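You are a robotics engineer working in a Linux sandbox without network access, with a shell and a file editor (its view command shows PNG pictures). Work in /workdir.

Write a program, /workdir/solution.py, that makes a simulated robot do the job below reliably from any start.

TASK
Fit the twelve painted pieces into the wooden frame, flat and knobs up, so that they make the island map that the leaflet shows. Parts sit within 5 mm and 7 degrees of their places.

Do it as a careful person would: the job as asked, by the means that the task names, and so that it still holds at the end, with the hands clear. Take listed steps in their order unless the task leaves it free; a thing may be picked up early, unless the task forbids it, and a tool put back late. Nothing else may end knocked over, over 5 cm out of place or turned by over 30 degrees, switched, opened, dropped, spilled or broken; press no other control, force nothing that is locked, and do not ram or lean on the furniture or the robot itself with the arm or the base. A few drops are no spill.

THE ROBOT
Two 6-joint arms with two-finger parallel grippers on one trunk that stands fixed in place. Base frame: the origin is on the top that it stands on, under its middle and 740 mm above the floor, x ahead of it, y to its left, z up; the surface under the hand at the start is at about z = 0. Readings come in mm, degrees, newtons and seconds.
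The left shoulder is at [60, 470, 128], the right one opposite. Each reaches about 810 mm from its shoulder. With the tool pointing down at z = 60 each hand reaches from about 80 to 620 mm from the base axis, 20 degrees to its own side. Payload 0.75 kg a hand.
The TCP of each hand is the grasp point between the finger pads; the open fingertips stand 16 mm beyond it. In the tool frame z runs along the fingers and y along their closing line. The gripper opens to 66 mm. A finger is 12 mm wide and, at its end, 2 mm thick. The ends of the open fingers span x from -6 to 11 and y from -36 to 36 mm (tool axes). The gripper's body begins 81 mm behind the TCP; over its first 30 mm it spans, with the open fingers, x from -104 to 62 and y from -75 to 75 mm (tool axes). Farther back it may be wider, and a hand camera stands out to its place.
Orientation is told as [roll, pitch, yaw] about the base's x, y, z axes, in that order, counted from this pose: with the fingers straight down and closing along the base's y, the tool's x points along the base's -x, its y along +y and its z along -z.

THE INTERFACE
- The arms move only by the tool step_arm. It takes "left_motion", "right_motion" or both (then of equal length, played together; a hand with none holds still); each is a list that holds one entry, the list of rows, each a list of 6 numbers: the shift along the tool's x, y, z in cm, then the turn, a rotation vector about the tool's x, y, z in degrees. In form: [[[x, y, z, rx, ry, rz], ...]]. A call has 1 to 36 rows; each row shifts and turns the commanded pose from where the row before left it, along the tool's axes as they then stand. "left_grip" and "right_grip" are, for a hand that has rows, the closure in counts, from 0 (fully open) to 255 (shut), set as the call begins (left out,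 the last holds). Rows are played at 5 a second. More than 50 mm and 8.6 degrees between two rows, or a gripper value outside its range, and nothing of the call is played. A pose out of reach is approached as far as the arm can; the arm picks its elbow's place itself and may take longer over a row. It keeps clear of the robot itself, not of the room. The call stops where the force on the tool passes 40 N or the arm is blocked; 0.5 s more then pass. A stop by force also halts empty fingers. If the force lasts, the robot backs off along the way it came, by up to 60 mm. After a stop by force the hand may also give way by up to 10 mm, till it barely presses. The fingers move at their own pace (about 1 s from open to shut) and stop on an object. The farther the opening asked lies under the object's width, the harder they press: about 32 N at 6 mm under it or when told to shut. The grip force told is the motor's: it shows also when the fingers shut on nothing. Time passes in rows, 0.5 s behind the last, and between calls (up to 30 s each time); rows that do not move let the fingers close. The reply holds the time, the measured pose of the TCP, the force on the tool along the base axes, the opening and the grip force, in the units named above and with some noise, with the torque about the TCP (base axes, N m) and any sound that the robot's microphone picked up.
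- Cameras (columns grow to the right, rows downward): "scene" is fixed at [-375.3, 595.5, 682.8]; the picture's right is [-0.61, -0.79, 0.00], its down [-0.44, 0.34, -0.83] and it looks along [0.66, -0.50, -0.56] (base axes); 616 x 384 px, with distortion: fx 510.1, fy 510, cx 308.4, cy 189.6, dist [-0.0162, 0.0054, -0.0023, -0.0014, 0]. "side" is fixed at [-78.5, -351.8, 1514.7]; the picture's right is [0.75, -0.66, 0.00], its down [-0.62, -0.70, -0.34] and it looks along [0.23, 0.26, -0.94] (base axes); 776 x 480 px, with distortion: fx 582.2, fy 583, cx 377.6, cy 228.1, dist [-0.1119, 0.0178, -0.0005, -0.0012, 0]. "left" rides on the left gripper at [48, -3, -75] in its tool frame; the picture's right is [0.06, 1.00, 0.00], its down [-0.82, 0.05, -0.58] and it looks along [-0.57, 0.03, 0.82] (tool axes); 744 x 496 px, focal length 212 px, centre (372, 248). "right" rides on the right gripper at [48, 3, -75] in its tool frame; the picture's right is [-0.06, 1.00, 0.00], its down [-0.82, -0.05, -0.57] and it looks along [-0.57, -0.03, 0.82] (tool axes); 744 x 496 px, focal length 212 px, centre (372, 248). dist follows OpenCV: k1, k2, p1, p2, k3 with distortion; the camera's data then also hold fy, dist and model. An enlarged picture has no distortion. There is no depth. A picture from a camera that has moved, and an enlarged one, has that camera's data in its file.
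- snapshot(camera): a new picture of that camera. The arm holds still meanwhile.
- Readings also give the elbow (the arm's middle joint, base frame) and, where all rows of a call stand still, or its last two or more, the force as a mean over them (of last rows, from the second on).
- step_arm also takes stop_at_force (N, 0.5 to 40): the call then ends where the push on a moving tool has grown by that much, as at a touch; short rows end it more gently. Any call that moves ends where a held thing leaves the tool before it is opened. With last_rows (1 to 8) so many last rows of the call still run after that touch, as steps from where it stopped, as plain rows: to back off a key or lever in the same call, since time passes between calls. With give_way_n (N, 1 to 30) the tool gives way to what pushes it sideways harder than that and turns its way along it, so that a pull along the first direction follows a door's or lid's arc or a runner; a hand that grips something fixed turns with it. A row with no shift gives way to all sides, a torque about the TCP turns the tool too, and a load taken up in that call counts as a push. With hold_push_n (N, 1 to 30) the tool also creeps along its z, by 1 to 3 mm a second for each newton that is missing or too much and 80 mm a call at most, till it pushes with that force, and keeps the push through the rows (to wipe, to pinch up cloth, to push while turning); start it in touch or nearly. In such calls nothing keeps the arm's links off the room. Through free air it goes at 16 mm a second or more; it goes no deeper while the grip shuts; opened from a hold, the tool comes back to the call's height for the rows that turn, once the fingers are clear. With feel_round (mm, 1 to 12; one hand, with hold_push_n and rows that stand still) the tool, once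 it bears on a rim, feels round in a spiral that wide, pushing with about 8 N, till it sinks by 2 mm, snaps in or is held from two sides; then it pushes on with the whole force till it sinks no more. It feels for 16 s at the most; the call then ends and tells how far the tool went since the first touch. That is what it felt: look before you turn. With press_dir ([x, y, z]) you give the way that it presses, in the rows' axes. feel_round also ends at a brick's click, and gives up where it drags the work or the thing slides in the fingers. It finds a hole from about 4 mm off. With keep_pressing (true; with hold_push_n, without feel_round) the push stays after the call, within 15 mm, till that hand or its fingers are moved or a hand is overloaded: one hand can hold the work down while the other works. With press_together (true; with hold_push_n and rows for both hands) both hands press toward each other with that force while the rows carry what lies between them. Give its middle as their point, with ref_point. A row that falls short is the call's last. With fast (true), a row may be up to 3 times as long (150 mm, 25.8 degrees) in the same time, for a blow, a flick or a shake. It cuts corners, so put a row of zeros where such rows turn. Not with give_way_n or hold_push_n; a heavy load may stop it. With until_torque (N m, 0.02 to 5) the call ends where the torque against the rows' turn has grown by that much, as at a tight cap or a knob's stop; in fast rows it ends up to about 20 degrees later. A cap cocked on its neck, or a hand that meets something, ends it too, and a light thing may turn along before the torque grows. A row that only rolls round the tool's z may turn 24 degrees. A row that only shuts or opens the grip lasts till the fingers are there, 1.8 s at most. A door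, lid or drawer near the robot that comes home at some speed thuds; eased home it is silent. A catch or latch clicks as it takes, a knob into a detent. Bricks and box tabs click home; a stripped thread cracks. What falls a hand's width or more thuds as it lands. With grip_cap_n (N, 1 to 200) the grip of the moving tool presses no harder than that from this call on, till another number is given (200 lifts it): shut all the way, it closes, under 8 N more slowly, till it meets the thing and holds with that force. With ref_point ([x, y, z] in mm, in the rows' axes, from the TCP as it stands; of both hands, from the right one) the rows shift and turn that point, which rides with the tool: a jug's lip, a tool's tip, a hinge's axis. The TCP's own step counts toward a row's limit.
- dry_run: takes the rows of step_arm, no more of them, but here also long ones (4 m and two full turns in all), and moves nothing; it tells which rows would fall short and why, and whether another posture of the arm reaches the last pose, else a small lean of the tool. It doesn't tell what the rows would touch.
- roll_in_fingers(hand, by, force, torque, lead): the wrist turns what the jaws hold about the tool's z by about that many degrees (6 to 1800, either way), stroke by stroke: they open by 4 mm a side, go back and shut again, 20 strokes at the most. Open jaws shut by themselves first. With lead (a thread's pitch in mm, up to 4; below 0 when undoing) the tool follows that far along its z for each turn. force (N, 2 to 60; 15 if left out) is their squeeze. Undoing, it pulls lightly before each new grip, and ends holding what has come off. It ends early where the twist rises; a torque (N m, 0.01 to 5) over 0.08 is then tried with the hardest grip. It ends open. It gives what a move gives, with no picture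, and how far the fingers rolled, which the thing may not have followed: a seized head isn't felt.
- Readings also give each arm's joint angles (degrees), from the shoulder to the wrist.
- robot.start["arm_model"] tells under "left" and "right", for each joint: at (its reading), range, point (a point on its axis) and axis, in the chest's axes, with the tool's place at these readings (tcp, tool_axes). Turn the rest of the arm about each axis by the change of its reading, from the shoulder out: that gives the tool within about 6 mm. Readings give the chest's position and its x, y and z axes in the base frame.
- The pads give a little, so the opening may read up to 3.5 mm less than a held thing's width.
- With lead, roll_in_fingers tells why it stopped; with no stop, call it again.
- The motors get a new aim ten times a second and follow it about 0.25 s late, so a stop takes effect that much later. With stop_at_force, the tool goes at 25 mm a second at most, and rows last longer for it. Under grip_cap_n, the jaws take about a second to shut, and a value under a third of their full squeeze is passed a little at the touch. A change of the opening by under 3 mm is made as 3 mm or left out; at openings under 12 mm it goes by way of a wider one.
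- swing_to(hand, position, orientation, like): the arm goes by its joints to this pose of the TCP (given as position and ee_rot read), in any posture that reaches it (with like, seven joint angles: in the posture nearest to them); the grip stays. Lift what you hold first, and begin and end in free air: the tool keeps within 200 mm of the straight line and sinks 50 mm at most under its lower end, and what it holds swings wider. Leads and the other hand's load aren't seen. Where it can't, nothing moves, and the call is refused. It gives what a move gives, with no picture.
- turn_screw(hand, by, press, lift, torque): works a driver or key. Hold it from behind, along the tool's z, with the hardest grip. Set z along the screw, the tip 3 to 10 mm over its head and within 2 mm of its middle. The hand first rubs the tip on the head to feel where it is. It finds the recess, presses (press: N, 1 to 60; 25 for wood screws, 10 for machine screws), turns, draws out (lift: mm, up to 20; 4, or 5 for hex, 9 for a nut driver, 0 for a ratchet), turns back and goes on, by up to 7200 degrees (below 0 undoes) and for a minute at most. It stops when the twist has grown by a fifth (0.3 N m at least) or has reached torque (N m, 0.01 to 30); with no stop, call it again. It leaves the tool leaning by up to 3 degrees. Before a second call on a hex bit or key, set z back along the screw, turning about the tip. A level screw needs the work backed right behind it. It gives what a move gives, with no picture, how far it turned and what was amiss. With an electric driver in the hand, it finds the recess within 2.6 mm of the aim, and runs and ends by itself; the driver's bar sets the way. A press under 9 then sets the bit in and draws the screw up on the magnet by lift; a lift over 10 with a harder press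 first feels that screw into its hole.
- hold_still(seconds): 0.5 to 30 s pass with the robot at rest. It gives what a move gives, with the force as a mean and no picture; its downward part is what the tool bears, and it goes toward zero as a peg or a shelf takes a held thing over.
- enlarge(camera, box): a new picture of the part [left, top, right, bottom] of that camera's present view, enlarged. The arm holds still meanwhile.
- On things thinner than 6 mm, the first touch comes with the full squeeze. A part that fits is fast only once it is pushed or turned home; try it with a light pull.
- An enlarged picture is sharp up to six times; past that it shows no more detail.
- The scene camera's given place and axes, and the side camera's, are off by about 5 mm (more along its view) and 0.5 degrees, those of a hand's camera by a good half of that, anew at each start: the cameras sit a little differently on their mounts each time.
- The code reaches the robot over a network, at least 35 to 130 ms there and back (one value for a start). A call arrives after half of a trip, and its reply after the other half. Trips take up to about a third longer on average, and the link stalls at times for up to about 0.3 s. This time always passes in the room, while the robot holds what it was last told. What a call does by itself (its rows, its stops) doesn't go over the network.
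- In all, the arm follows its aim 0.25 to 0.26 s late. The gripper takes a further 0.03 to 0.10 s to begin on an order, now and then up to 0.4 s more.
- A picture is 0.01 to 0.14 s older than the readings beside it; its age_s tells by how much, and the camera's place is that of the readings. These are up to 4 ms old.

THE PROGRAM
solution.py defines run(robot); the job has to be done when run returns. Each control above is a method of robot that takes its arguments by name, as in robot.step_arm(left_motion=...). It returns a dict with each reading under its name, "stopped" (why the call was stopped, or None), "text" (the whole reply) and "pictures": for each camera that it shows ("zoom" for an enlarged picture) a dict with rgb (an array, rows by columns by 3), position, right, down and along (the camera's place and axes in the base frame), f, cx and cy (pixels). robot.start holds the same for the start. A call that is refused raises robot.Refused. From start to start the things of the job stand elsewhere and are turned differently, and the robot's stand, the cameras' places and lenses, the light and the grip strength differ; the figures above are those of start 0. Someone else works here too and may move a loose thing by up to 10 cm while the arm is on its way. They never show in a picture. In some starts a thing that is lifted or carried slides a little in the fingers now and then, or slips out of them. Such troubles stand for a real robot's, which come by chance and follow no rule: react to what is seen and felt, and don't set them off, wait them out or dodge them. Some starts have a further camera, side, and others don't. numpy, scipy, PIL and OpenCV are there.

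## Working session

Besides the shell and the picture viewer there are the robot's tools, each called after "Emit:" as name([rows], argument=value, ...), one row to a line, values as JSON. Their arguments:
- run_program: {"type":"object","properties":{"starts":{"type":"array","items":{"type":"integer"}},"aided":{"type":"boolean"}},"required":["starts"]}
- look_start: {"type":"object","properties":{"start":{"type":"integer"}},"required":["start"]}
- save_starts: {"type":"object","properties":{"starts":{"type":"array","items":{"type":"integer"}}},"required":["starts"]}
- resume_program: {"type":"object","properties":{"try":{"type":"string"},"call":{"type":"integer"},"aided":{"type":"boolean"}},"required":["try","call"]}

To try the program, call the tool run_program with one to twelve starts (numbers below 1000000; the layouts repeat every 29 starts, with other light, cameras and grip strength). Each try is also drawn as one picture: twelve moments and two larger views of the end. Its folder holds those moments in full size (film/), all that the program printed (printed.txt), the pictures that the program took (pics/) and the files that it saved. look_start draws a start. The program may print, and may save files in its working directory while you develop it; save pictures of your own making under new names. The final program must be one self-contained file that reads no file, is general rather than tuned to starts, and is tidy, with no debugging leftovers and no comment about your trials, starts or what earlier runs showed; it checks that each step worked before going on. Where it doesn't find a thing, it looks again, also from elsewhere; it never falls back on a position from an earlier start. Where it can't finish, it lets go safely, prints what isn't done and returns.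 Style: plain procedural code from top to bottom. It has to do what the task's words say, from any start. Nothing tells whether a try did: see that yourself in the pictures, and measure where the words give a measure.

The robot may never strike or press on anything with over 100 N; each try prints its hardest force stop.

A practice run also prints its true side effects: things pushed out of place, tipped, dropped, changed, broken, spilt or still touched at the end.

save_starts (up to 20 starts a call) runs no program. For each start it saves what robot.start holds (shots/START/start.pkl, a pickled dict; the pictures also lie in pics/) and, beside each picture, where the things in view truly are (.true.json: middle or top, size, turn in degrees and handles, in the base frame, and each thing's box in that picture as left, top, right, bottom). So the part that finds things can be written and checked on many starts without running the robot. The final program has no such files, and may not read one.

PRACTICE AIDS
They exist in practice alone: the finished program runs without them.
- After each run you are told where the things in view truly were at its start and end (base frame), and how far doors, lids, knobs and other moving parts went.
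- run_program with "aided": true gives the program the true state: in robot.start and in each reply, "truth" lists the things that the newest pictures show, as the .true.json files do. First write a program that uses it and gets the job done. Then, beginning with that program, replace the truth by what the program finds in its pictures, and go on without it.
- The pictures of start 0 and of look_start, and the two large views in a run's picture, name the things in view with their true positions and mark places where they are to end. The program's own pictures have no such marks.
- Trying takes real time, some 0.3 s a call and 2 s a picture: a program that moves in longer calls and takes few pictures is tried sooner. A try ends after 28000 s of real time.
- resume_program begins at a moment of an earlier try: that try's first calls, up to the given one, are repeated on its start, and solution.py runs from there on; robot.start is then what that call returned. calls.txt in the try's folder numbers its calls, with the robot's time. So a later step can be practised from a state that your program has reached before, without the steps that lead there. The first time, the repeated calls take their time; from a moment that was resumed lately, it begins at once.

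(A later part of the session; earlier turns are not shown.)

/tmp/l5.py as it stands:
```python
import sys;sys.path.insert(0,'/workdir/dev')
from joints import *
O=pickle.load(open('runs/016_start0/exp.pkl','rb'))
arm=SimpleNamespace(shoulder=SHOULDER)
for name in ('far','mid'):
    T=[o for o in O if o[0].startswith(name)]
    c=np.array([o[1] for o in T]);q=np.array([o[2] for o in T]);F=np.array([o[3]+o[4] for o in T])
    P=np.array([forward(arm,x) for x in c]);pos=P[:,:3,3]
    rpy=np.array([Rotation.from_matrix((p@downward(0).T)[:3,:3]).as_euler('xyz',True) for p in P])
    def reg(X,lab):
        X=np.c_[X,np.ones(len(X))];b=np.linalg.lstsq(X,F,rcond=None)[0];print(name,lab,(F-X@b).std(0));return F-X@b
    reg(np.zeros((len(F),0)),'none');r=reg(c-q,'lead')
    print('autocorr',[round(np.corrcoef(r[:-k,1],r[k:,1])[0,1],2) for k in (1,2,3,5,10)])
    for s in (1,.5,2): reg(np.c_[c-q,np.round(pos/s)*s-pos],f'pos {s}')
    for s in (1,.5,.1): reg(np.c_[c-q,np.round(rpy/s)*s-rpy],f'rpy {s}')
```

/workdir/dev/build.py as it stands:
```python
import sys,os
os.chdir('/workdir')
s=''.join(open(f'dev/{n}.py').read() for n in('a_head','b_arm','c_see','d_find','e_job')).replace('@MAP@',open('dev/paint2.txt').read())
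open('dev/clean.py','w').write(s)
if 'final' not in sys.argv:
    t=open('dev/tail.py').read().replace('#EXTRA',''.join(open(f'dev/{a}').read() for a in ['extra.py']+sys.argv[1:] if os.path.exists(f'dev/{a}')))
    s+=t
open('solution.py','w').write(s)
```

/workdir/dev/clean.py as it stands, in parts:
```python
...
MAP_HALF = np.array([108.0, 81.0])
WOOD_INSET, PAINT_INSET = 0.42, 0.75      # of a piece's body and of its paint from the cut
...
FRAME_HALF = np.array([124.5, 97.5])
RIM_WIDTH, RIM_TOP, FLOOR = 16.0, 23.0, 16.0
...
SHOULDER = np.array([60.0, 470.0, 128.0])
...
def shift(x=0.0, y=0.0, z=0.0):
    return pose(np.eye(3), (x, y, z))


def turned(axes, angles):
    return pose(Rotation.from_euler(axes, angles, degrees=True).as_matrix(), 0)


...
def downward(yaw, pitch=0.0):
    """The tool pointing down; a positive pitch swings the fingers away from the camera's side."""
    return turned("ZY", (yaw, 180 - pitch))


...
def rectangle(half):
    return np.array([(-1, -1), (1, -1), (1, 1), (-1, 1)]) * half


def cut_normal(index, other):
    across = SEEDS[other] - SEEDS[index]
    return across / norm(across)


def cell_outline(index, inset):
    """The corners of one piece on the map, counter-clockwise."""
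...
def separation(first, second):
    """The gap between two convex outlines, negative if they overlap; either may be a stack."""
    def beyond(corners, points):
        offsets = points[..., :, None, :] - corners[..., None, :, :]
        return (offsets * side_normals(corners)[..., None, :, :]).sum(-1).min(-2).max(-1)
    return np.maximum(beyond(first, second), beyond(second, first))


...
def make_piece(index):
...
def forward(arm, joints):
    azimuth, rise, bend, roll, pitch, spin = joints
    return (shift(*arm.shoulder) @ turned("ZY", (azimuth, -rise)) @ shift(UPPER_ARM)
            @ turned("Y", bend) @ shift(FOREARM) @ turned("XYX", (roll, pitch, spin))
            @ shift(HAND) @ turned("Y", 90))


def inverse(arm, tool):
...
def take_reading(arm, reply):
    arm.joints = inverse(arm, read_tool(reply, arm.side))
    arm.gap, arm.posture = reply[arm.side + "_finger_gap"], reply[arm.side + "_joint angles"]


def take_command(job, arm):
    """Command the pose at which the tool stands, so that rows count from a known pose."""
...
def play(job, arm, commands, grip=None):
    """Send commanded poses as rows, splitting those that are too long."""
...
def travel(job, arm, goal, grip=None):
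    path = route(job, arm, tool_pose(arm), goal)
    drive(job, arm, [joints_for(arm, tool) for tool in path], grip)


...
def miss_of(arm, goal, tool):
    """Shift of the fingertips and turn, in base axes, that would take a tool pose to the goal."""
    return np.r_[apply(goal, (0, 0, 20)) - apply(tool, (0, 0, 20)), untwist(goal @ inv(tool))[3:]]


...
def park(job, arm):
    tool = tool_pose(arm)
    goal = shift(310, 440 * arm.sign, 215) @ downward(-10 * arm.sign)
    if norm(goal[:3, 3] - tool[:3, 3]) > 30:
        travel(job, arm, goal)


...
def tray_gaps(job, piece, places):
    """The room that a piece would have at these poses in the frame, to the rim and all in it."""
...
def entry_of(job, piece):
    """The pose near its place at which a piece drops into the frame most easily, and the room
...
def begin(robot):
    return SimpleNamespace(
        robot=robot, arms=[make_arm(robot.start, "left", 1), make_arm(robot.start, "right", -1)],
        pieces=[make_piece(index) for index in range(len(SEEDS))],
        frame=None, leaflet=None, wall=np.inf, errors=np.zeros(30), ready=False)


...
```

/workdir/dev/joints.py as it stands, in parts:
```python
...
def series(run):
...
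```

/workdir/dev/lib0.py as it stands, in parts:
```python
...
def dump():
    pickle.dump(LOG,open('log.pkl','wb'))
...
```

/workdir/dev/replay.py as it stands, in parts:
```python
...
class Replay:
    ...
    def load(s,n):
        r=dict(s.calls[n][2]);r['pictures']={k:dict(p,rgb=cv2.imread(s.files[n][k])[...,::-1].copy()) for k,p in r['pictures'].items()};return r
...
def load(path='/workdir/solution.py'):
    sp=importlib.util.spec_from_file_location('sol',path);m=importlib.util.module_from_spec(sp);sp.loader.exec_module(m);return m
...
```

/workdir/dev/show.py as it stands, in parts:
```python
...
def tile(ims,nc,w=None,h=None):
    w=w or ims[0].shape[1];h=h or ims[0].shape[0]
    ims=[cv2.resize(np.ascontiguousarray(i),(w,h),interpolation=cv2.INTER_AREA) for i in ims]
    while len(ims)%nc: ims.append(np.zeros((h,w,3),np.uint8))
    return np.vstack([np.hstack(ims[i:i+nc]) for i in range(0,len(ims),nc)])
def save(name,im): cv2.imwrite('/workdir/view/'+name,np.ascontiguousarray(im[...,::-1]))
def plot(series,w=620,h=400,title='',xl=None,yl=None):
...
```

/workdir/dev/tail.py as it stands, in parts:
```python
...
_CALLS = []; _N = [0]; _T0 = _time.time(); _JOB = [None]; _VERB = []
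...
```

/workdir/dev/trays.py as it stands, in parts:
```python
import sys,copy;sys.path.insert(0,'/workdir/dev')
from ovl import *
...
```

View /workdir/view/a.png

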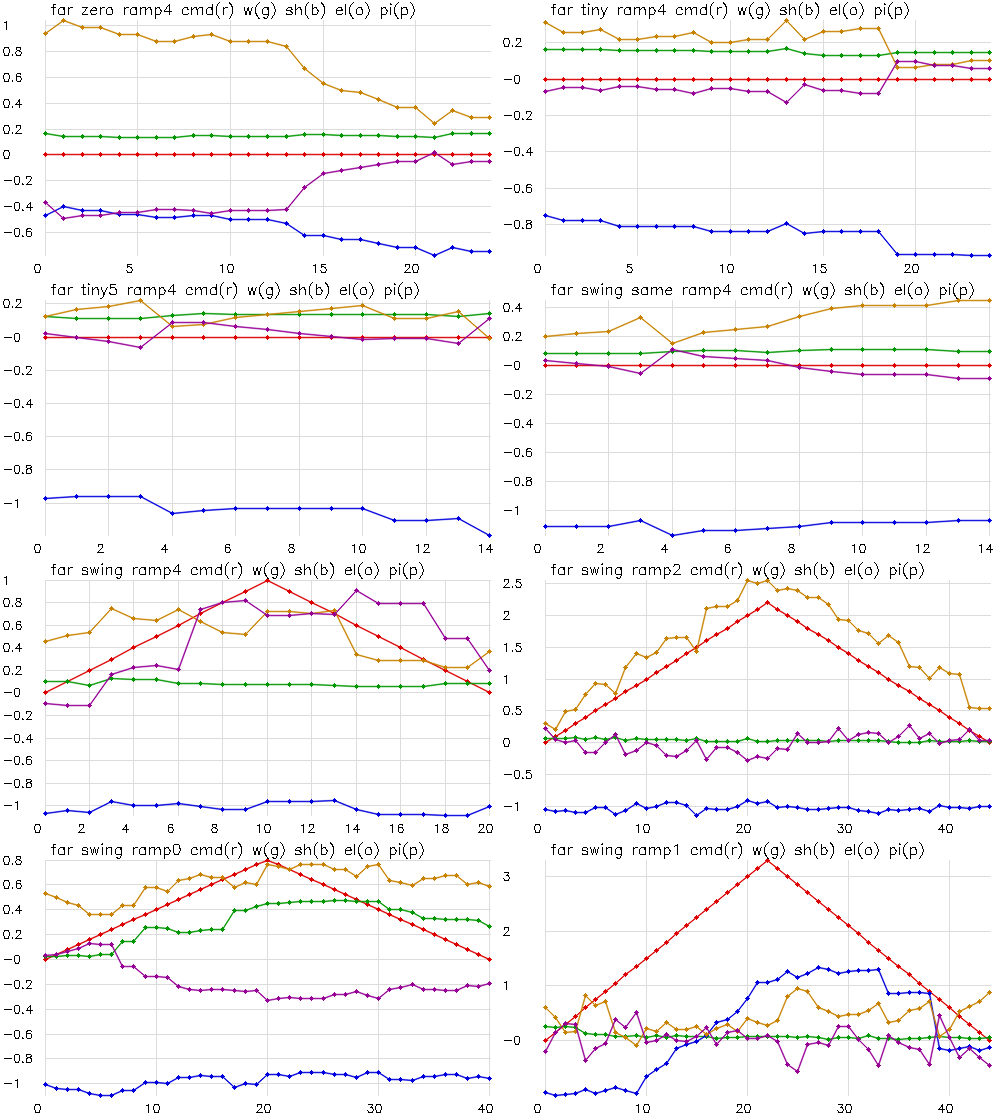

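```bash
cd /workdir && sed -i "s#runs/016_start0#runs/017_start0#; s/for name in ('far','mid')/for name in ('far swing',)/" /tmp/l5.py && cat >> /tmp/l5.py <<'E'
    for s in (1,.5,.2): 
        reg(np.c_[c-q,np.round(pos)-pos,np.round(rpy/s)*s-rpy],f'pos 1 rpy {s}')
    for k in range(15,36): print(pos[k],rpy[k],F[k],q[k]-c[k])
E
python3 /tmp/l5.py
```

```text
far swing none [2.51 6.1  1.7  0.14 0.07 0.02]
far swing lead [1.63 4.01 1.29 0.13 0.06 0.02]
autocorr [np.float64(-0.0), np.float64(-0.05), np.float64(0.11), np.float64(-0.01), np.float64(0.09)]
far swing pos 1 [1.61 3.97 1.28 0.13 0.06 0.02]
far swing pos 0.5 [1.63 3.99 1.28 0.13 0.06 0.02]
far swing pos 2 [1.58 3.87 1.25 0.13 0.06 0.02]
far swing rpy 1 [1.63 3.99 1.28 0.13 0.06 0.02]
far swing rpy 0.5 [1.62 3.98 1.29 0.13 0.06 0.02]
far swing rpy 0.1 [1.62 3.95 1.28 0.13 0.06 0.02]
far swing pos 1 rpy 1 [1.58 3.89 1.26 0.13 0.05 0.02]
far swing pos 1 rpy 0.5 [1.6  3.94 1.28 0.13 0.06 0.02]
far swing pos 1 rpy 0.2 [1.6  3.93 1.28 0.13 0.06 0.02]
[264.13 -39.08 108.36] [  -0.32   -0.16 -127.55] [ 1.5  -3.3   0.9   0.1   0.06 -0.01] [ 0.1  -1.07  0.45 -0.08 -0.09 -0.06]
[264.   -38.76 108.36] [  -0.41   -0.11 -127.55] [ 0.5  -3.1   0.7   0.07  0.04 -0.01] [ 0.1  -1.04  0.51 -0.08 -0.21 -0.05]
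[263.87 -38.44 108.36] [  -0.5    -0.06 -127.55] [ 3.7  -8.4   1.7   0.17  0.05  0.01] [ 0.07 -1.06  0.53  0.   -0.31 -0.09]
[263.74 -38.11 108.37] [  -0.58   -0.   -127.55] [-3.    6.   -2.7  -0.16 -0.02 -0.02] [ 0.12 -0.96  0.75 -0.11 -0.14 -0.04]
[263.61 -37.79 108.37] [  -0.67    0.05 -127.55] [-3.1   5.9  -2.2  -0.18 -0.05 -0.04] [ 0.12 -0.99  0.66 -0.11 -0.17  0.06]
[263.48 -37.46 108.37] [  -0.76    0.1  -127.56] [-1.5   6.5  -1.9  -0.17 -0.01  0.05] [ 0.12 -0.99  0.64 -0.11 -0.25  0.06]
[263.35 -37.14 108.38] [  -0.84    0.15 -127.56] [ 3.5  -9.    1.    0.1   0.02  0.  ] [ 0.09 -0.98  0.74 -0.02 -0.39  0.02]
[263.22 -36.82 108.38] [  -0.93    0.2  -127.56] [-2.6   6.3  -1.4  -0.19 -0.01 -0.02] [ 0.08 -1.01  0.63 -0.06  0.04  0.01]
[263.09 -36.49 108.39] [  -1.01    0.25 -127.56] [-2.    6.4  -2.3  -0.19 -0.01  0.02] [ 0.08 -1.03  0.54 -0.06  0.    0.  ]
[262.96 -36.17 108.4 ] [  -1.1     0.3  -127.56] [-2.1   4.8  -3.3  -0.19 -0.01 -0.04] [ 0.08 -1.03  0.52 -0.06 -0.08  0.  ]
[262.83 -35.85 108.4 ] [  -1.19    0.35 -127.56] [ 4.   -9.7   1.7   0.12  0.11  0.03] [ 0.07 -0.96  0.72 -0.06 -0.31  0.  ]
[262.96 -36.17 108.4 ] [  -1.1     0.3  -127.56] [-0.2   2.4  -1.5  -0.05  0.03  0.02] [ 0.07 -0.96  0.72 -0.06 -0.21  0.  ]
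[263.09 -36.49 108.39] [  -1.01    0.25 -127.56] [ 0.1   1.5  -0.9  -0.03  0.04  0.02] [ 0.07 -0.96  0.71 -0.06 -0.09  0.  ]
[263.22 -36.82 108.38] [  -0.93    0.2  -127.56] [-0.7   2.3  -0.7  -0.05  0.03 -0.02] [ 0.07 -0.95  0.73 -0.06 -0.   -0.01]
[263.35 -37.14 108.38] [  -0.84    0.15 -127.56] [-3.9   9.7  -2.3  -0.17 -0.04  0.  ] [ 0.06 -1.03  0.35 -0.01  0.31 -0.02]
[263.48 -37.46 108.37] [  -0.76    0.1  -127.56] [ 0.1  -1.5   1.9   0.18 -0.01 -0.04] [ 0.06 -1.07  0.29 -0.04  0.29 -0.01]
[263.61 -37.79 108.37] [  -0.67    0.05 -127.55] [ 0.3  -0.8   0.8   0.19  0.07  0.03] [ 0.06 -1.07  0.29 -0.04  0.39 -0.01]
[263.74 -38.11 108.37] [  -0.58   -0.   -127.55] [-4.4   7.7  -1.8   0.02 -0.09  0.01] [ 0.06 -1.07  0.29 -0.04  0.49 -0.01]
[263.87 -38.44 108.36] [  -0.5    -0.06 -127.55] [ 1.9  -4.    1.3   0.19  0.02  0.01] [ 0.09 -1.08  0.23 -0.06  0.28  0.02]
[264.   -38.76 108.36] [  -0.41   -0.11 -127.55] [-2.2   4.2  -1.6  -0.08 -0.08  0.03] [ 0.09 -1.08  0.23 -0.06  0.38  0.02]
[264.13 -39.08 108.36] [  -0.32   -0.16 -127.55] [ 0.5  -1.1   0.4   0.19 -0.01 -0.01] [ 0.08 -1.    0.37 -0.04  0.2   0.02]
```

```bash
cd /workdir && python3 dev/build.py && cat > /tmp/p1.py <<'E'
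import sys;sys.path.insert(0,'/workdir/dev')
from replay import *
from show import *
m=load('/workdir/dev/clean.py');globals().update({k:v for k,v in vars(m).items() if not k.startswith('_') and k not in('run',)})
np.set_printoptions(linewidth=200,suppress=True,precision=2)
P=[make_piece(i) for i in range(12)];job=SimpleNamespace(pieces=P)
im=np.full((700,920,3),255,np.uint8);f=lambda p:(p*(4,-4)+(460,350)).astype(np.int32)
cv2.polylines(im,[f(rectangle(FRAME_HALF-RIM_WIDTH))],True,(0,0,0))
for p in P: cv2.polylines(im,[f(p.outline+p.knob)],True,(200,0,0));cv2.putText(im,str(p.index),tuple(f(p.knob)),0,.7,(0,0,0))
save('a.png',im)
for name,pl in (('nominal',home_of),('packed',packed_place)):
  for order in (range(12),[0,1,2,3,4,5,6,7,10,8,9,11],[0,1,2,3,4,5,6,7,8,9,11,10],[0,1,2,3,4,5,6,7,10,9,8,11]):
    for p in P: p.seat=None
    out=[]
    for i in order:
        e,r=entry_of(job,P[i]);P[i].seat=pl(P[i]);out.append((i,round(float(r),1),round(float(tray_gaps(job,P[i],P[i].seat)),1)))
    print(name,out)
E
python3 /tmp/p1.py
```

```text
nominal [(0, 2.5, 0.9), (1, 2.5, 0.8), (2, 2.5, 0.8), (3, 1.3, 0.8), (4, 2.5, 0.8), (5, 2.6, 0.8), (6, 2.1, 0.8), (7, 1.9, 0.8), (8, 0.8, 0.8), (9, 1.3, 0.8), (10, 0.8, 0.8), (11, 0.8, 0.8)]
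nominal [(0, 2.5, 0.9), (1, 2.5, 0.8), (2, 2.5, 0.8), (3, 1.3, 0.8), (4, 2.5, 0.8), (5, 2.6, 0.8), (6, 2.1, 0.8), (7, 1.9, 0.8), (10, 0.8, 0.8), (8, 0.8, 0.8), (9, 0.8, 0.8), (11, 0.8, 0.8)]
nominal [(0, 2.5, 0.9), (1, 2.5, 0.8), (2, 2.5, 0.8), (3, 1.3, 0.8), (4, 2.5, 0.8), (5, 2.6, 0.8), (6, 2.1, 0.8), (7, 1.9, 0.8), (8, 0.8, 0.8), (9, 1.3, 0.8), (11, 1.1, 0.8), (10, 0.8, 0.8)]
nominal [(0, 2.5, 0.9), (1, 2.5, 0.8), (2, 2.5, 0.8), (3, 1.3, 0.8), (4, 2.5, 0.8), (5, 2.6, 0.8), (6, 2.1, 0.8), (7, 1.9, 0.8), (10, 0.8, 0.8), (9, 0.8, 0.8), (8, 0.8, 0.8), (11, 0.8, 0.8)]
packed [(0, 2.5, 0.6), (1, 2.5, 0.3), (2, 2.5, 0.2), (3, 2.0, 0.2), (4, 2.3, 0.1), (5, 2.5, 0.2), (6, 1.6, 0.0), (7, 2.5, 0.2), (8, 0.9, 0.1), (9, 1.9, 0.2), (10, 0.3, 0.1), (11, 1.3, 0.3)]
packed [(0, 2.5, 0.6), (1, 2.5, 0.3), (2, 2.5, 0.2), (3, 2.0, 0.2), (4, 2.3, 0.1), (5, 2.5, 0.2), (6, 1.6, 0.0), (7, 2.5, 0.2), (10, 0.7, 0.1), (8, 0.9, 0.1), (9, 0.6, 0.2), (11, 1.3, 0.3)]
packed [(0, 2.5, 0.6), (1, 2.5, 0.3), (2, 2.5, 0.2), (3, 2.0, 0.2), (4, 2.3, 0.1), (5, 2.5, 0.2), (6, 1.6, 0.0), (7, 2.5, 0.2), (8, 0.9, 0.1), (9, 1.9, 0.2), (11, 1.5, 0.3), (10, 0.1, 0.1)]
packed [(0, 2.5, 0.6), (1, 2.5, 0.3), (2, 2.5, 0.2), (3, 2.0, 0.2), (4, 2.3, 0.1), (5, 2.5, 0.2), (6, 1.6, 0.0), (7, 2.5, 0.2), (10, 0.7, 0.1), (9, 1.3, 0.2), (8, 0.3, 0.1), (11, 1.3, 0.3)]
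```

View /workdir/view/a.png

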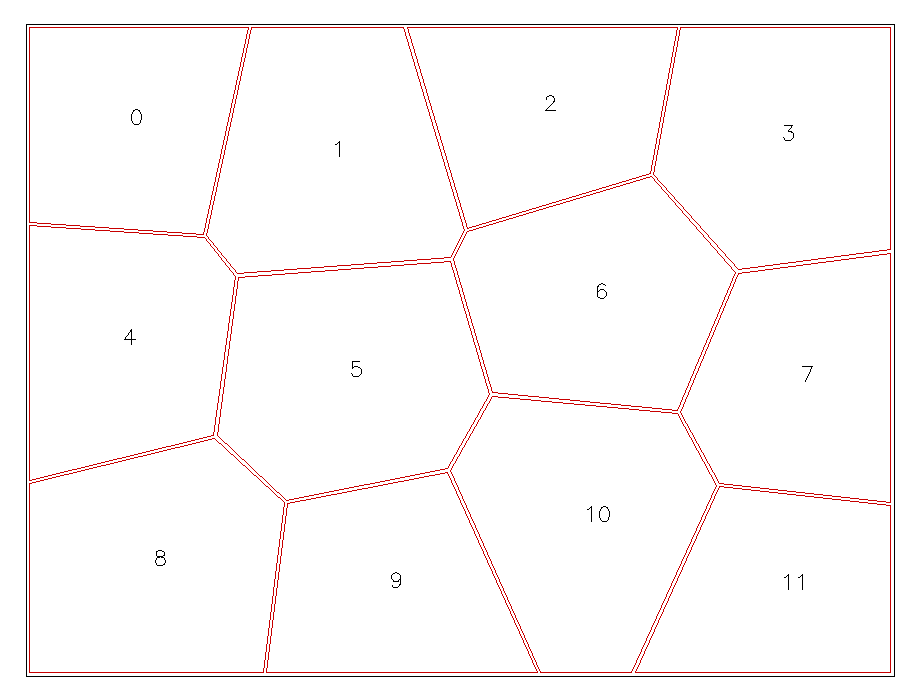

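```bash
cd /workdir && cat > /tmp/p2.py <<'E'
import sys;sys.path.insert(0,'/workdir/dev')
from replay import *
from itertools import permutations
from scipy.optimize import linprog
m=load('/workdir/dev/clean.py');globals().update({k:v for k,v in vars(m).items() if not k.startswith('_') and k not in('run',)})
np.set_printoptions(linewidth=200,suppress=True,precision=2)
cells=[cell_outline(i,WOOD_INSET) for i in range(12)]
pairs=[(i,j) for i in range(12) for j in range(12) if i!=j and separation(cells[i],cells[j])<1]
rims=[(i,np.array(n)) for i in range(12) for n in((1,0),(-1,0),(0,1),(0,-1)) if (cells[i]@n).max()>abs(MAP_HALF@n)-1]
def solve(order,g=0.0):
    pos={p:k for k,p in enumerate(order)};A=[];b=[];N=12*6
    R=lambda i:slice(2*i,2*i+2);E=lambda i:slice(24+2*i,26+2*i)
    def row(*terms,ub):
        a=np.zeros(N)
        for s,v in terms: a[s]+=v
        A.append(a);b.append(ub)
    for i,j in pairs:
        if pos[i]<pos[j]:
            n=cut_normal(i,j);row((R(j),-n),(R(i),n),ub=.84-g);row((E(j),-n),(R(i),n),(48+j,1),ub=.84)
    for i,n in rims: row((R(i),n),ub=.92-g);row((E(i),n),(48+i,1),ub=.92)
    for i in range(12):
        for r0 in np.arange(0,3,.2): s=np.exp(-2*r0);row((48+i,-2*s),(60+i,-1),ub=-s-2*s*r0)
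    c=np.zeros(N);c[60:]=1
    r=linprog(c,A,b,bounds=[(-5,5)]*48+[(0,3)]*12+[(0,None)]*12);return r.fun,r.x
res=[]
for last in permutations((8,9,10,11)):
    o=[0,1,2,3,4,5,6,7,*last];f,x=solve(o);res.append((f,o,x))
for f,o,x in sorted(res,key=lambda r:r[0])[:6]+[res[0]]: print(round(f,3),o,x[48:60])
best=min(res,key=lambda r:r[0]);print(best[2][:24].reshape(-1,2).T);print(res[0][2][:24].reshape(-1,2).T)
for o in ([5,6,10,1,9,8,4,7,2,0,3,11],[0,1,2,4,8,5,9,10,6,7,3,11],[0,1,4,5,8,9,2,6,10,3,7,11],[0,4,8,1,5,9,2,6,10,3,7,11]):
    f,x=solve(o);print(round(f,3),o,x[48:60])
E
python3 /tmp/p2.py
```

```text
0.141 [0, 1, 2, 3, 4, 5, 6, 7, 8, 9, 11, 10] [3.   3.   3.   2.64 2.29 3.   2.52 2.75 1.5  2.29 1.69 2.09]
0.141 [0, 1, 2, 3, 4, 5, 6, 7, 8, 11, 9, 10] [3.   3.   3.   2.64 2.29 3.   2.52 2.75 1.5  2.29 1.69 2.09]
0.141 [0, 1, 2, 3, 4, 5, 6, 7, 11, 8, 9, 10] [3.   3.   3.   2.64 2.29 3.   2.52 2.75 1.5  2.29 1.69 2.09]
0.152 [0, 1, 2, 3, 4, 5, 6, 7, 8, 11, 10, 9] [3.   3.   3.   2.64 2.29 3.   2.54 2.77 1.49 1.92 1.7  2.09]
0.152 [0, 1, 2, 3, 4, 5, 6, 7, 11, 8, 10, 9] [3.   3.   3.   2.64 2.29 3.   2.54 2.77 1.49 1.92 1.7  2.09]
0.152 [0, 1, 2, 3, 4, 5, 6, 7, 11, 10, 8, 9] [3.   3.   3.   2.64 2.29 3.   2.54 2.77 1.49 1.92 1.7  2.09]
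0.156 [0, 1, 2, 3, 4, 5, 6, 7, 8, 9, 10, 11] [3.   3.   3.   2.69 2.25 3.   2.74 2.96 1.35 2.32 1.84 1.86]
[[-0.92 -1.57 -2.45  0.92 -0.92  0.15 -0.84  0.92 -0.92  0.32 -0.61  0.92]
 [ 0.92  0.92  0.92  0.92  1.45  1.89  2.28  1.77 -0.92 -0.92 -0.92 -0.92]]
[[-0.92 -1.68 -2.55  0.92 -0.92 -0.36 -1.32  0.92 -0.92 -1.99 -2.91 -3.83]
 [ 0.92  0.92  0.92  0.92  0.63  1.86  2.17  1.77  0.83 -0.92 -0.92 -0.92]]
1.382 [5, 6, 10, 1, 9, 8, 4, 7, 2, 0, 3, 11] [1.29 0.89 0.79 0.84 1.26 3.   3.   1.01 1.26 0.92 0.87 1.03]
0.275 [0, 1, 2, 4, 8, 5, 9, 10, 6, 7, 3, 11] [3.   3.   3.   1.09 2.49 3.   2.57 2.07 2.49 2.38 3.   1.09]
0.315 [0, 1, 4, 5, 8, 9, 2, 6, 10, 3, 7, 11] [3.   3.   3.   1.09 2.4  3.   3.   2.31 1.09 2.36 1.57 2.12]
0.179 [0, 4, 8, 1, 5, 9, 2, 6, 10, 3, 7, 11] [3.   3.   3.   1.29 3.   3.   3.   2.38 2.21 2.37 1.49 2.18]
```

```bash
cd /workdir && cat > /tmp/l6.py <<'E'
import sys,re;sys.path.insert(0,'/workdir/dev')
from joints import *
rows=[]
for run in ['014_start0']+[f'015_start{i}' for i in (1,2,3,4,5,6)]:
    S={s.n:s for s in series('runs/'+run)}
    for l in open(f'runs/{run}/verbose.txt'):
        n=int(l[1:].split()[0]) if l.startswith('[') and l[1].isdigit() else None
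        if '=== plan' in l: plan=l.split('plan')[1].strip()
        if ' dipped ' in l:
            k=max(x for x in S if x<=n);rows.append((round(S[k].q[2]),int(l.split()[-1]),plan))
for r in sorted(rows): print(r,end=' ')
S=pickle.load(open('/tmp/S.pkl','rb'))
print()
for lo,hi in ((25,40),(40,50),(50,60),(60,70),(70,85),(85,140)):
    T=[s for s in S if lo<=s['q'][2]<hi and s['rows']==1 and np.abs(s['c']-s['c0']).max()>0.05 and s['z']>48]
    print(lo,hi,len(T),'pitch lead sd',np.std([(s['c']-s['q'])[4] for s in T]).round(2))
E
python3 /tmp/l6.py
```

```text
(33, 29, '1 left (60, -12) None') (37, 21, '1 left (36, -12) None') (38, 24, '0 right (144, -24) None') (40, 12, '0 right (144, -12) None') (40, 13, '1 left (144, 12) None') (40, 21, '0 right (168, -12) None') (41, 13, '6 left (24, -12) None') (41, 15, '0 right (144, -24) None') (42, 24, '2 right (72, -12) None') (42, 64, '10 left (0, -12) None') (43, 12, '9 left (-84, 0) None') (43, 25, '4 right (180, 0) None') (44, 21, '6 left (72, -12) None') (45, 17, '1 left (84, -12) None') (45, 20, '8 right (-144, 0) None') (45, 26, '8 right (-156, -12) None') (45, 47, '5 left (168, 0) None') (45, 157, '8 right (168, -12) None') (46, 12, '0 right (108, -12) None') (46, 115, '10 left (-36, 0) None') (47, 35, '10 left (-12, -24) None') (47, 109, '3 left (24, -24) None') (49, 14, '2 right (72, 0) None') (49, 17, '4 right (132, -12) None') (49, 17, '5 left (144, 0) None') (49, 23, '1 left (120, 0) None') (50, 13, '4 right (144, -24) None') (50, 16, '0 right (180, -24) None') (51, 27, '2 right (132, 0) None') (51, 42, '5 right (180, 0) None') (52, 16, '0 right (144, -24) None') (53, 15, '4 right (156, -24) None') (53, 30, '9 left (-60, 12) None') (53, 39, '6 left (12, -24) None') (54, 18, '9 left (12, -12) None') (54, 30, '8 right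 (-144, 0) None') (55, 12, '1 left (72, -12) None') (55, 17, '2 right (72, 0) None') (55, 38, '10 left (24, -12) None') (57, 16, '5 left (72, 0) None') (58, 13, '2 right (132, -12) None') (58, 17, '3 right (36, 0) None') (60, 13, '3 right (96, 0) None') (62, 15, '10 right (-144, 0) None') (62, 15, '9 left (-108, 0) None') (66, 19, '6 right (60, 0) None') (69, 16, '2 right (36, 12) None') (69, 16, '3 right (48, 0) None') (69, 16, '3 right (60, 0) None') (71, 16, '7 right (36, 0) None') (72, 12, '1 left (180, 12) None') (73, 21, '0 left (60, 0) None') (73, 28, '0 left (132, 0) None') (74, 13, '4 left (168, 0) None') (76, 13, '4 left (120, 0) None') (79, 22, '11 right (-96, 0) None') (80, 18, '7 right (24, 0) None') (81, 12, '3 right (48, 0) None') (83, 13, '7 right (96, 0) None') (85, 20, '11 right (-84, 0) None') (90, 55, '11 right (-96, 0) None') (92, 14, '7 right (48, 0) None') (97, 22, '11 right (-120, 0) None') 
25 40 40 pitch lead sd 0.35
40 50 686 pitch lead sd 0.32
50 60 175 pitch lead sd 0.23
60 70 68 pitch lead sd 0.25
70 85 63 pitch lead sd 0.2
85 140 84 pitch lead sd 0.17
```

```bash
cd /workdir && cat > dev/exp2.py <<'E'
def run(robot):
    job=begin(robot); job.wall=700
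    for arm in job.arms: park(job,arm)
    arm=job.arms[0]; out=[]
    take_command(job,arm)
    def go(tag,p,v):
        play(job,arm,[p]); r=_CALLS[-1][2]
        out.append((tag,v,inverse(arm,p),arm.joints.copy(),r['left_force'],r['left_moment'],r['left_position'],r['left_ee_rot']))
    def swing(p):
        arm.command=p
        angles = Rotation.from_matrix((arm.command @ downward(0).T)[:3, :3]).as_euler("xyz", True)
        take_reading(arm, job.robot.swing_to(hand=arm.side, position=arm.command[:3, 3].tolist(), orientation=angles.tolist(), like=list(arm.posture)))
    p0=shift(267,-37,110)@downward(-90)
    travel(job,arm,p0); swing(p0)
    for k in list(range(45))+list(range(45,-1,-1)): go('y',shift(y=0.1*k)@p0,0.1*k)
    swing(p0)
    for k in list(range(45))+list(range(45,-1,-1)): go('rot',p0@turned('Y',0.04*k),0.04*k)
    swing(p0)
    for k in list(range(25))+list(range(25,-1,-1)): go('z',shift(z=0.3*k)@p0,0.3*k)
    _pickle.dump(out,open('exp.pkl','wb'))
E
python3 dev/build.py exp2.py
cat > /tmp/l7.py <<'E'
import sys;sys.path.insert(0,'/workdir/dev')
from show import *
O=pickle.load(open(sys.argv[1]+'/exp.pkl','rb'));ims=[]
for t in dict.fromkeys(o[0] for o in O):
    T=[o for o in O if o[0]==t];v=np.array([o[1] for o in T]);c=np.array([o[2] for o in T]);q=np.array([o[3] for o in T]);F=np.array([o[4] for o in T]);h=len(T)//2
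    ims.append(plot([(v[:h+1],F[:h+1,1]),(v[h:],F[h:,1])],title=t+' Fy up(r) down(g)',w=650,h=300))
    ims.append(plot([(v,c[:,4]-c[0,4]),(v,q[:,4]-c[0,4]),(v,c[:,2]-c[0,2]),(v,q[:,2]-c[0,2])],title=t+' pitch cmd(r) q(g) elbow cmd(b) q(o)',w=650,h=300))
save('a.png',tile(ims,2))
E
```

```text
(no output)
```

Emit:
run_program(starts=[0])

```text
start 0: the program ran to its end; ended at 201 s after 240 calls; force stops 0; side effects: none; picture: runs/018_start0/film.png
truly, at the start (base frame, mm): map piece middle [378.0, -249.0, 14.0], turned 56.0 degrees; map piece middle [213.0, 127.0, 14.0], turned -134.0 degrees; map piece middle [212.0, -441.0, 14.0], turned -15.0 degrees; map piece middle [389.0, 131.0, 14.0], turned 35.0 degrees; map piece middle [374.0, -400.0, 14.0], turned -146.0 degrees; map piece middle [200.0, 339.0, 14.0], turned 96.0 degrees; map piece middle [505.0, 339.0, 14.0], turned 92.0 degrees; map piece middle [391.0, -522.0, 14.0], turned -152.0 degrees; map piece middle [126.0, -212.0, 14.0], turned 90.0 degrees; map piece middle [153.0, 248.0, 14.0], turned -76.0 degrees; map piece middle [398.0, 288.0, 14.0], turned -24.0 degrees; map piece middle [170.0, -320.0, 14.0], turned -142.0 degrees; puzzle frame middle [307.0, -60.0, 12.0], turned -90.0 degrees; map puzzle leaflet middle [564.0, -55.0, 133.0], turned -94.0 degrees
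truly, at the end (base frame, mm): map piece middle [378.0, -249.0, 14.0], turned 56.0 degrees; map piece middle [213.0, 127.0, 14.0], turned -134.0 degrees; map piece middle [212.0, -441.0, 14.0], turned -15.0 degrees; map piece middle [389.0, 131.0, 14.0], turned 35.0 degrees; map piece middle [374.0, -400.0, 14.0], turned -146.0 degrees; map piece middle [200.0, 339.0, 14.0], turned 96.0 degrees; map piece middle [505.0, 339.0, 14.0], turned 92.0 degrees; map piece middle [391.0, -522.0, 14.0], turned -152.0 degrees; map piece middle [126.0, -212.0, 14.0], turned 90.0 degrees; map piece middle [153.0, 248.0, 14.0], turned -76.0 degrees; map piece middle [398.0, 288.0, 14.0], turned -24.0 degrees; map piece middle [170.0, -320.0, 14.0], turned -142.0 degrees; puzzle frame middle [307.0, -60.0, 12.0], turned -90.0 degrees; map puzzle leaflet middle [564.0, -55.0, 133.0], turned -94.0 degrees
```

```bash
cd /workdir && python3 /tmp/l7.py runs/018_start0
```

```text
(no output)
```

View /workdir/view/a.png

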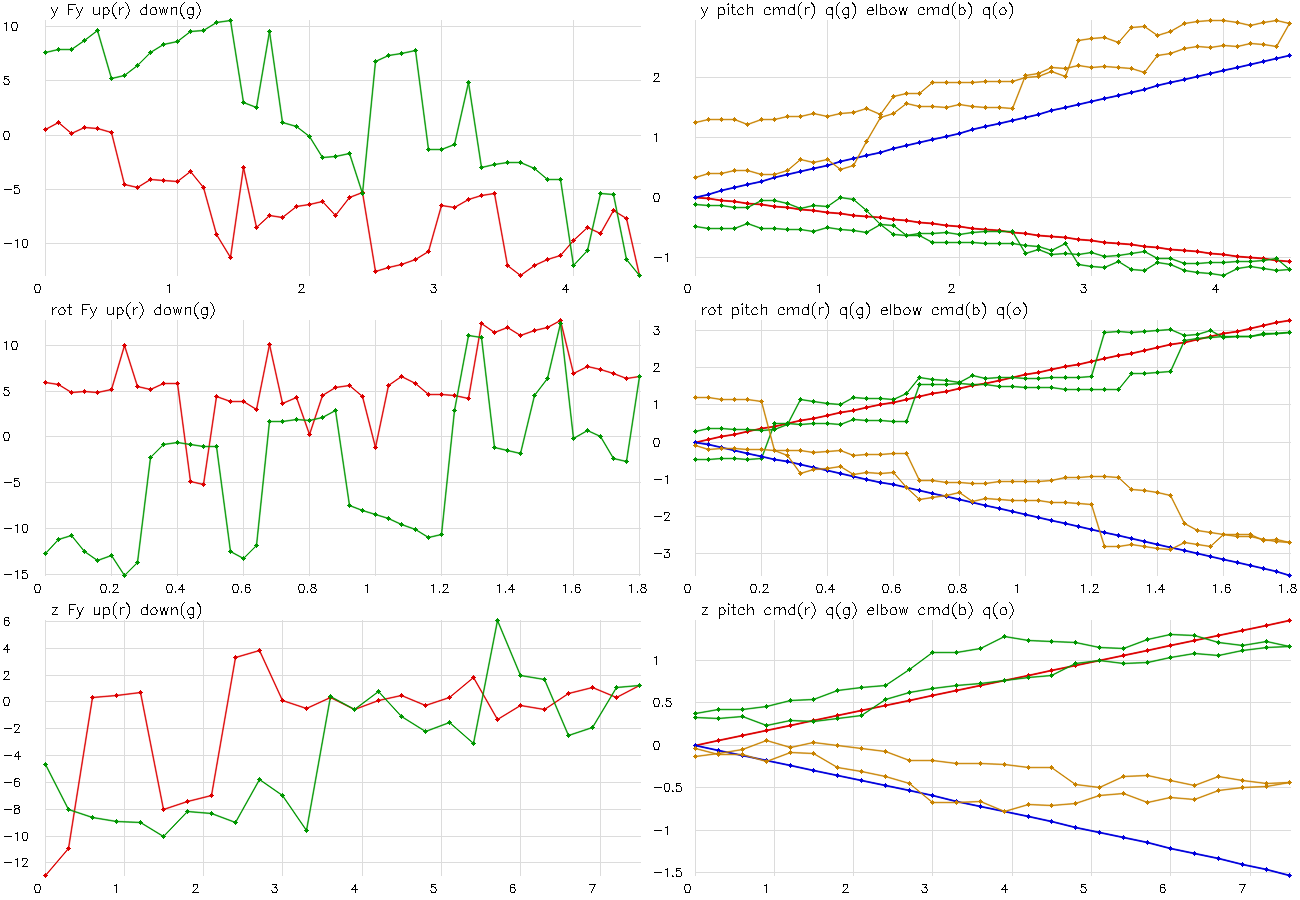

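```bash
cd /workdir && cat > /tmp/l8.py <<'E'
import sys,re;sys.path.insert(0,'/workdir/dev')
from joints import *
S=pickle.load(open('/tmp/S.pkl','rb'));arm=SimpleNamespace(shoulder=SHOULDER)
rows=[]
for s in S:
    dc,dq=s['c']-s['c0'],s['q']-s['q0']
    if s['rows']==1 and dc[1]<-1.2 and dq[1]<-0.3 and np.abs(dq[[2,4]]).max()<2 and abs(dq[0])<.3 and s['z']<52:
        only=s['q0'].copy();only[1]=s['q'][1]
        d=miss_of(None,forward(arm,s['q']),forward(arm,only));R=turned('Z',-s['q'][0])[:3,:3]
        rows.append([s['q'][2],s['gap']<20,*(R@d[:3]),d[5],(s['c']-s['q'])[1]])
rows=np.array(rows)
for lo,hi in ((25,45),(45,60),(60,80),(80,140)):
  for g in (0,1):
    T=rows[(rows[:,0]>=lo)&(rows[:,0]<hi)&(rows[:,1]==g)];print(lo,hi,g,len(T),'rad tan z yaw lead mean',T[:,2:].mean(0),'sd',T[:,2:].std(0))
E
python3 /tmp/l8.py 2>&1 | grep -v Warn
```

```text
25 45 0 1 rad tan z yaw lead mean [ 0.13 -0.49 -0.57 -0.06  0.42] sd [0. 0. 0. 0. 0.]
25 45 1 23 rad tan z yaw lead mean [ 0.65 -0.28  1.21  0.03  0.33] sd [1.78 0.58 2.91 0.16 0.49]
45 60 0 2 rad tan z yaw lead mean [-0.51  0.2  -1.24  0.05  0.05] sd [0.25 0.05 0.43 0.06 0.01]
45 60 1 30 rad tan z yaw lead mean [0.29 0.04 0.68 0.02 0.08] sd [2.   0.8  3.39 0.15 0.27]
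60 80 0 10 rad tan z yaw lead mean [ 0.22  0.1  -0.11  0.06  0.32] sd [1.02 0.31 0.79 0.07 0.21]
60 80 1 14 rad tan z yaw lead mean [ 0.21 -0.05  0.07 -0.03  0.14] sd [0.39 0.43 0.38 0.11 0.3 ]
80 140 0 64 rad tan z yaw lead mean [ 0.2  -0.    0.03 -0.06  0.07] sd [1.2  0.58 0.75 0.18 0.22]
80 140 1 9 rad tan z yaw lead mean [-0.09  0.33 -0.02  0.01  0.08] sd [0.61 0.53 0.52 0.06 0.2 ]
```

```bash
cd /workdir && grep -n "cands\|fit_loose\|TROUBLE\|=== plan" runs/015_start1/verbose.txt | cut -c1-260 | head -50; cat runs/015_start1/printed.txt
```

```text
35:[71 46s] cands [(0.86, 6, [145.0, 30.0, 8.0]), (0.69, 5, [238.0, 270.0, -64.0]), (0.64, 2, [199.0, -267.0, -72.0]), (0.64, 7, [241.0, -435.0, -168.0]), (0.63, 4, [238.0, -432.0, 16.0]), (0.57, 9, [241.0, -435.0, -88.0]), (0.52, 11, [205.0, -267.0, -112.0]),
38:[74 48s] fit_loose 6 (array([145.39,  28.42,   2.9 ,   6.69,   0.1 ]), 99, 0.86)
40:[77 48s] fit_loose 5 (array([236.12, 266.23,   3.06, -66.5 ,   0.17]), 161, 0.93)
42:[80 49s] fit_loose 2 (array([ 197.91, -265.01,    0.08,  -72.73,    0.14]), 121, 0.95)
45:[83 50s] fit_loose 7 None
47:[86 51s] fit_loose 4 (array([ 239.06, -430.71,    0.03,   17.63,    0.3 ]), 149, 0.89)
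48:[89 54s] cands [(0.58, 3, [361.0, -333.0, -168.0]), (0.56, 0, [466.0, -318.0, 168.0]), (0.55, 8, [361.0, -330.0, 16.0]), (0.54, 11, [463.0, -318.0, 48.0]), (0.5, 0, [358.0, -336.0, 104.0]), (0.49, 11, [205.0, -267.0, 56.0]), (0.49, 3, [466.0, -315.0, -80.0]
51:[92 55s] fit_loose 3 (array([ 373.71, -334.55,  -10.1 , -162.55,   11.03]), 109, 0.7)
54:[95 56s] fit_loose 0 None
57:[98 57s] fit_loose 11 None
60:[101 58s] fit_loose 0 None
61:[104 62s] cands [(0.68, 8, [361.0, -333.0, 16.0]), (0.63, 7, [241.0, -432.0, -160.0]), (0.62, 9, [241.0, -432.0, -80.0]), (0.56, 0, [466.0, -318.0, 168.0]), (0.54, 11, [364.0, -330.0, -48.0]), (0.52, 11, [463.0, -321.0, 56.0]), (0.52, 0, [358.0, -336.0, 104
64:[107 63s] fit_loose 0 None
67:[110 64s] fit_loose 11 None
70:[113 65s] fit_loose 0 None
71:[116 68s] cands [(0.79, 8, [361.0, -333.0, 8.0]), (0.72, 11, [430.0, -420.0, 160.0]), (0.7, 0, [469.0, -321.0, -32.0]), (0.6, 11, [472.0, -321.0, 160.0]), (0.58, 7, [241.0, -432.0, -160.0]), (0.58, 0, [430.0, -417.0, -24.0]), (0.56, 0, [355.0, -336.0, 104.0
73:[119 69s] fit_loose 11 (array([ 431.03, -418.02,   -1.  ,  163.78,    0.06]), 160, 0.99)
75:[122 70s] fit_loose 0 (array([ 468.18, -320.66,   -1.12,  -33.96,    0.08]), 155, 0.96)
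76:[125 72s] cands [(0.84, 7, [466.0, -573.0, 64.0]), (0.62, 8, [361.0, -333.0, 8.0]), (0.55, 9, [469.0, -573.0, 152.0]), (0.5, 1, [463.0, -582.0, -48.0]), (0.5, 10, [469.0, -579.0, 144.0]), (0.48, 8, [469.0, -327.0, -128.0])]
78:[128 73s] fit_loose 7 (array([ 466.  , -572.34,   -0.66,   63.81,    0.22]), 129, 0.96)
79:[131 74s] cands []
80:[135 77s] cands [(0.47, 8, [373.0, 144.0, -160.0])]
83:[138 78s] fit_loose 8 None
84:[141 80s] cands [(0.62, 1, [472.0, 252.0, 128.0]), (0.58, 10, [469.0, 246.0, -48.0])]
87:[144 81s] fit_loose 1 (array([469.4 , 251.63,   1.49, 127.55,   0.27]), 123, 0.85)
88:[147 83s] cands [(0.81, 10, [601.0, 360.0, -176.0]), (0.64, 9, [385.0, 366.0, 56.0]), (0.47, 10, [466.0, 249.0, -48.0])]
90:[150 84s] fit_loose 10 (array([ 596.84,  359.79,    1.85, -174.81,    0.14]), 155, 0.91)
92:[153 85s] fit_loose 9 (array([384.99, 365.47,   1.7 ,  56.2 ,   0.12]), 166, 0.98)
93:[156 86s] cands [(0.47, 8, [370.0, 147.0, -152.0])]
96:[159 87s] fit_loose 8 None
97:[162 88s] cands []
98:[165 89s] cands []
99:[169 91s] cands [(0.52, 8, [469.0, -324.0, -128.0]), (0.49, 8, [427.0, -420.0, -144.0])]
100:[172 93s] cands []
101:[175 94s] cands [(0.62, 8, [361.0, -333.0, 8.0]), (0.53, 8, [469.0, -327.0, -128.0])]
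102:[178 96s] cands [(0.74, 8, [361.0, -333.0, 8.0])]
103:[181 97s] cands [(0.78, 8, [361.0, -333.0, 8.0]), (0.48, 8, [469.0, -327.0, -128.0])]
104:[184 99s] cands []
105:[187 100s] cands []
106:[191 102s] cands []
107:[194 104s] cands []
108:[197 105s] cands []
109:[200 106s] cands []
110:[203 108s] cands []
111:[206 109s] cands []
112:[209 111s] cands [(0.49, 8, [370.0, 147.0, -152.0])]
115:[212 111s] fit_loose 8 None
127:[212 112s] === plan 0 right (144, -12) None
129:[217 114s] fit_loose 0 (array([ 468.  , -320.8 ,   -1.22,  -33.95,    0.34]), 160, 0.99)
163:[259 130s] cands []
Trouble: piece 4 of row 1 is not where it was.
Trouble: piece 4 of row 1 is not where it was.
Trouble: piece 4 of row 1 is not where it was.
Trouble: piece 4 of row 1 is not where it was.
Trouble: piece 4 of row 1 is not where it was.
Trouble: piece 4 of row 1 does not go into its gap.
Not fitted: piece 4 of row 1, piece 1 of row 2, piece 2 of row 2, piece 3 of row 2, piece 4 of row 2, piece 1 of row 3, piece 2 of row 3, piece 3 of row 3, piece 4 of row 3
```

```bash
cd /workdir && grep -n "TROUBLE\|=== plan\|TEXT" runs/015_start5/verbose.txt | cut -c1-330 | head -30; grep -n "TROUBLE\|=== plan\|TEXT" runs/015_start6/verbose.txt | cut -c1-330 | head -30; ls shots | tr '\n' ' '
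```

```text
92:[144 81s] === plan 0 right (168, -12) None
128:[194 101s] === plan 1 left (120, 0) None
132:[199 104s] pick TROUBLE piece 2 of row 1 is not where it was
153:[213 111s] === plan 1 left (180, 12) None
189:[255 129s] === plan 2 right (-156, 12) None
193:[261 132s] TEXT ["right hand out of reach, approached as far as the arm can: row 1 (row 1: the arm would meet the robot's body; short by 3.0 mm and 0.0 degrees)", "right joints allow a turn about the tool's z of: [200.0, -150.0]"]
195:[286 137s] pick TROUBLE the right hand does not get to piece 3 of row 1
220:[306 147s] === plan 0 left (132, 0) None
261:[374 171s] === plan 0 left (60, 0) None
296:[421 187s] === plan 2 right (132, 12) None
300:[452 194s] pick TROUBLE the right hand does not get to piece 3 of row 1
324:[472 205s] === plan 2 right (-156, 12) None
327:[477 207s] TEXT ["right hand out of reach, approached as far as the arm can: row 2 (row 2: the arm would meet the robot's body; short by 20.0 mm and 1.0 degrees)", "right joints allow a turn about the tool's z of: [200.0, -140.0]"]
329:[502 211s] pick TROUBLE the right hand does not get to piece 3 of row 1
353:[522 222s] === plan 2 right (132, 12) None
357:[552 230s] pick TROUBLE the right hand does not get to piece 3 of row 1
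116:[168 91s] === plan 0 right (144, -24) None
152:[212 109s] === plan 1 left (72, -12) None
188:[255 129s] === plan 2 right (132, -12) None
224:[302 151s] === plan 3 left (-24, 0) [170.  20.   0.   0.   0.]
236:[326 162s] === plan 3 right (48, 0) None
240:[331 164s] pick TROUBLE piece 4 of row 1 is not where it was
267:[355 177s] === plan 3 right (96, 0) None
302:[401 195s] === plan 4 right (156, -24) None
338:[446 214s] === plan 5 left (156, 24) None
339:[448 215s] TEXT ["left hand out of reach, approached as far as the arm can: row 7 (row 7: the arm would meet the robot's body; short by 4.0 mm and 1.0 degrees)", "left joints allow a turn about the tool's z of: [0.0, -70.0]"]
343:[452 217s] TEXT ["left hand out of reach, approached as far as the arm can: row 1 (row 1: the arm would meet the robot's body; short by 20.0 mm and 1.0 degrees)", "left joints allow a turn about the tool's z of: [150.0, -200.0]"]
345:[477 221s] pick TROUBLE the left hand does not get to piece 2 of row 2
348:[483 224s] TEXT ['left hand out of reach, approached as far as the arm can: row 2 (row 2: joint 5 at its end (1 is at the shoulder); short by 3.0 mm and 1.0 degrees)', "left joints allow a turn about the tool's z of: [150.0, -200.0]"]
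349:[486 225s] see_tray TROUBLE the frame is not where it was
350:[486 225s] inspect TROUBLE the frame is not where it was
351:[487 226s] TEXT ['left hand out of reach, approached as far as the arm can: row 1 (row 1: joint 5 at its end (1 is at the shoulder); short by 20.0 mm and 6.0 degrees)', "left joints allow a turn about the tool's z of: [150.0, -200.0]"]
354:[491 228s] TEXT ['left hand out of reach, approached as far as the arm can: row 1 (row 1: joint 5 at its end (1 is at the shoulder); short by 25.0 mm and 6.0 degrees)', "left joints allow a turn about the tool's z of: [150.0, -200.0]"]
363:[498 231s] TEXT ['left hand out of reach, approached as far as the arm can: row 1 (row 1: joint 5 at its end (1 is at the shoulder); short by 25.0 mm and 7.0 degrees)', "left joints allow a turn about the tool's z of: [140.0, -200.0]"]
372:[507 236s] TEXT ['left hand out of reach, approached as far as the arm can: row 1 (row 1: joint 5 at its end (1 is at the shoulder); short by 11.0 mm and 2.0 degrees)', "left joints allow a turn about the tool's z of: [140.0, -200.0]"]
376:[513 240s] TEXT ['left hand out of reach, approached as far as the arm can: row 1 (row 1: joint 5 at its end (1 is at the shoulder); short by 17.0 mm and 7.0 degrees)', "left joints allow a turn about the tool's z of: [140.0, -200.0]"]
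378:[516 241s] TEXT ['left hand out of reach, approached as far as the arm can: row 1 (row 1: joint 5 at its end (1 is at the shoulder); short by 42.0 mm and 5.0 degrees)', "left joints allow a turn about the tool's z of: [140.0, -200.0]"]
380:[519 243s] TEXT ['left hand out of reach, approached as far as the arm can: row 1 (row 1: joint 5 at its end (1 is at the shoulder); short by 19.0 mm and 7.0 degrees)', "left joints allow a turn about the tool's z of: [140.0, -200.0]"]
382:[522 244s] TEXT ['left hand out of reach, approached as far as the arm can: row 1 (row 1: joint 5 at its end (1 is at the shoulder); short by 26.0 mm and 7.0 degrees)', "left joints allow a turn about the tool's z of: [140.0, -200.0]"]
384:[525 246s] TEXT ['left hand out of reach, approached as far as the arm can: row 1 (row 1: joint 5 at its end (1 is at the shoulder); short by 19.0 mm and 6.0 degrees)', "left joints allow a turn about the tool's z of: [140.0, -200.0]"]
386:[528 247s] TEXT ['left hand out of reach, approached as far as the arm can: row 3 (row 3: joint 5 at its end (1 is at the shoulder); short by 25.0 mm and 8.0 degrees)', "left joints allow a turn about the tool's z of: [130.0, -210.0]"]
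388:[531 249s] TEXT ['left hand out of reach, approached as far as the arm can: row 3 (row 3: joint 5 at its end (1 is at the shoulder); short by 10.0 mm and 3.0 degrees)', "left joints allow a turn about the tool's z of: [100.0, -240.0]"]
390:[534 250s] TEXT ['left hand out of reach, approached as far as the arm can: row 1 (row 1: joint 5 at its end (1 is at the shoulder); short by 26.0 mm and 7.0 degrees)', "left joints allow a turn about the tool's z of: [100.0, -240.0]"]
392:[538 252s] TEXT ['left hand out of reach, approached as far as the arm can: row 1 (row 1: joint 5 at its end (1 is at the shoulder); short by 21.0 mm and 7.0 degrees)', "left joints allow a turn about the tool's z of: [100.0, -240.0]"]
394:[542 254s] TEXT ['left hand out of reach, approached as far as the arm can: row 1 (row 1: joint 5 at its end (1 is at the shoulder); short by 19.0 mm and 6.0 degrees)', "left joints allow a turn about the tool's z of: [100.0, -240.0]"]
396:[546 255s] TEXT ['left hand out of reach, approached as far as the arm can: row 1 (row 1: joint 5 at its end (1 is at the shoulder); short by 19.0 mm and 7.0 degrees)', "left joints allow a turn about the tool's z of: [100.0, -240.0]"]
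0 1 10 11 12 13 14 15 16 17 18 19 2 20 21 22 23 24 25 26 27 28 3 4 5 6 7 8 9 
```

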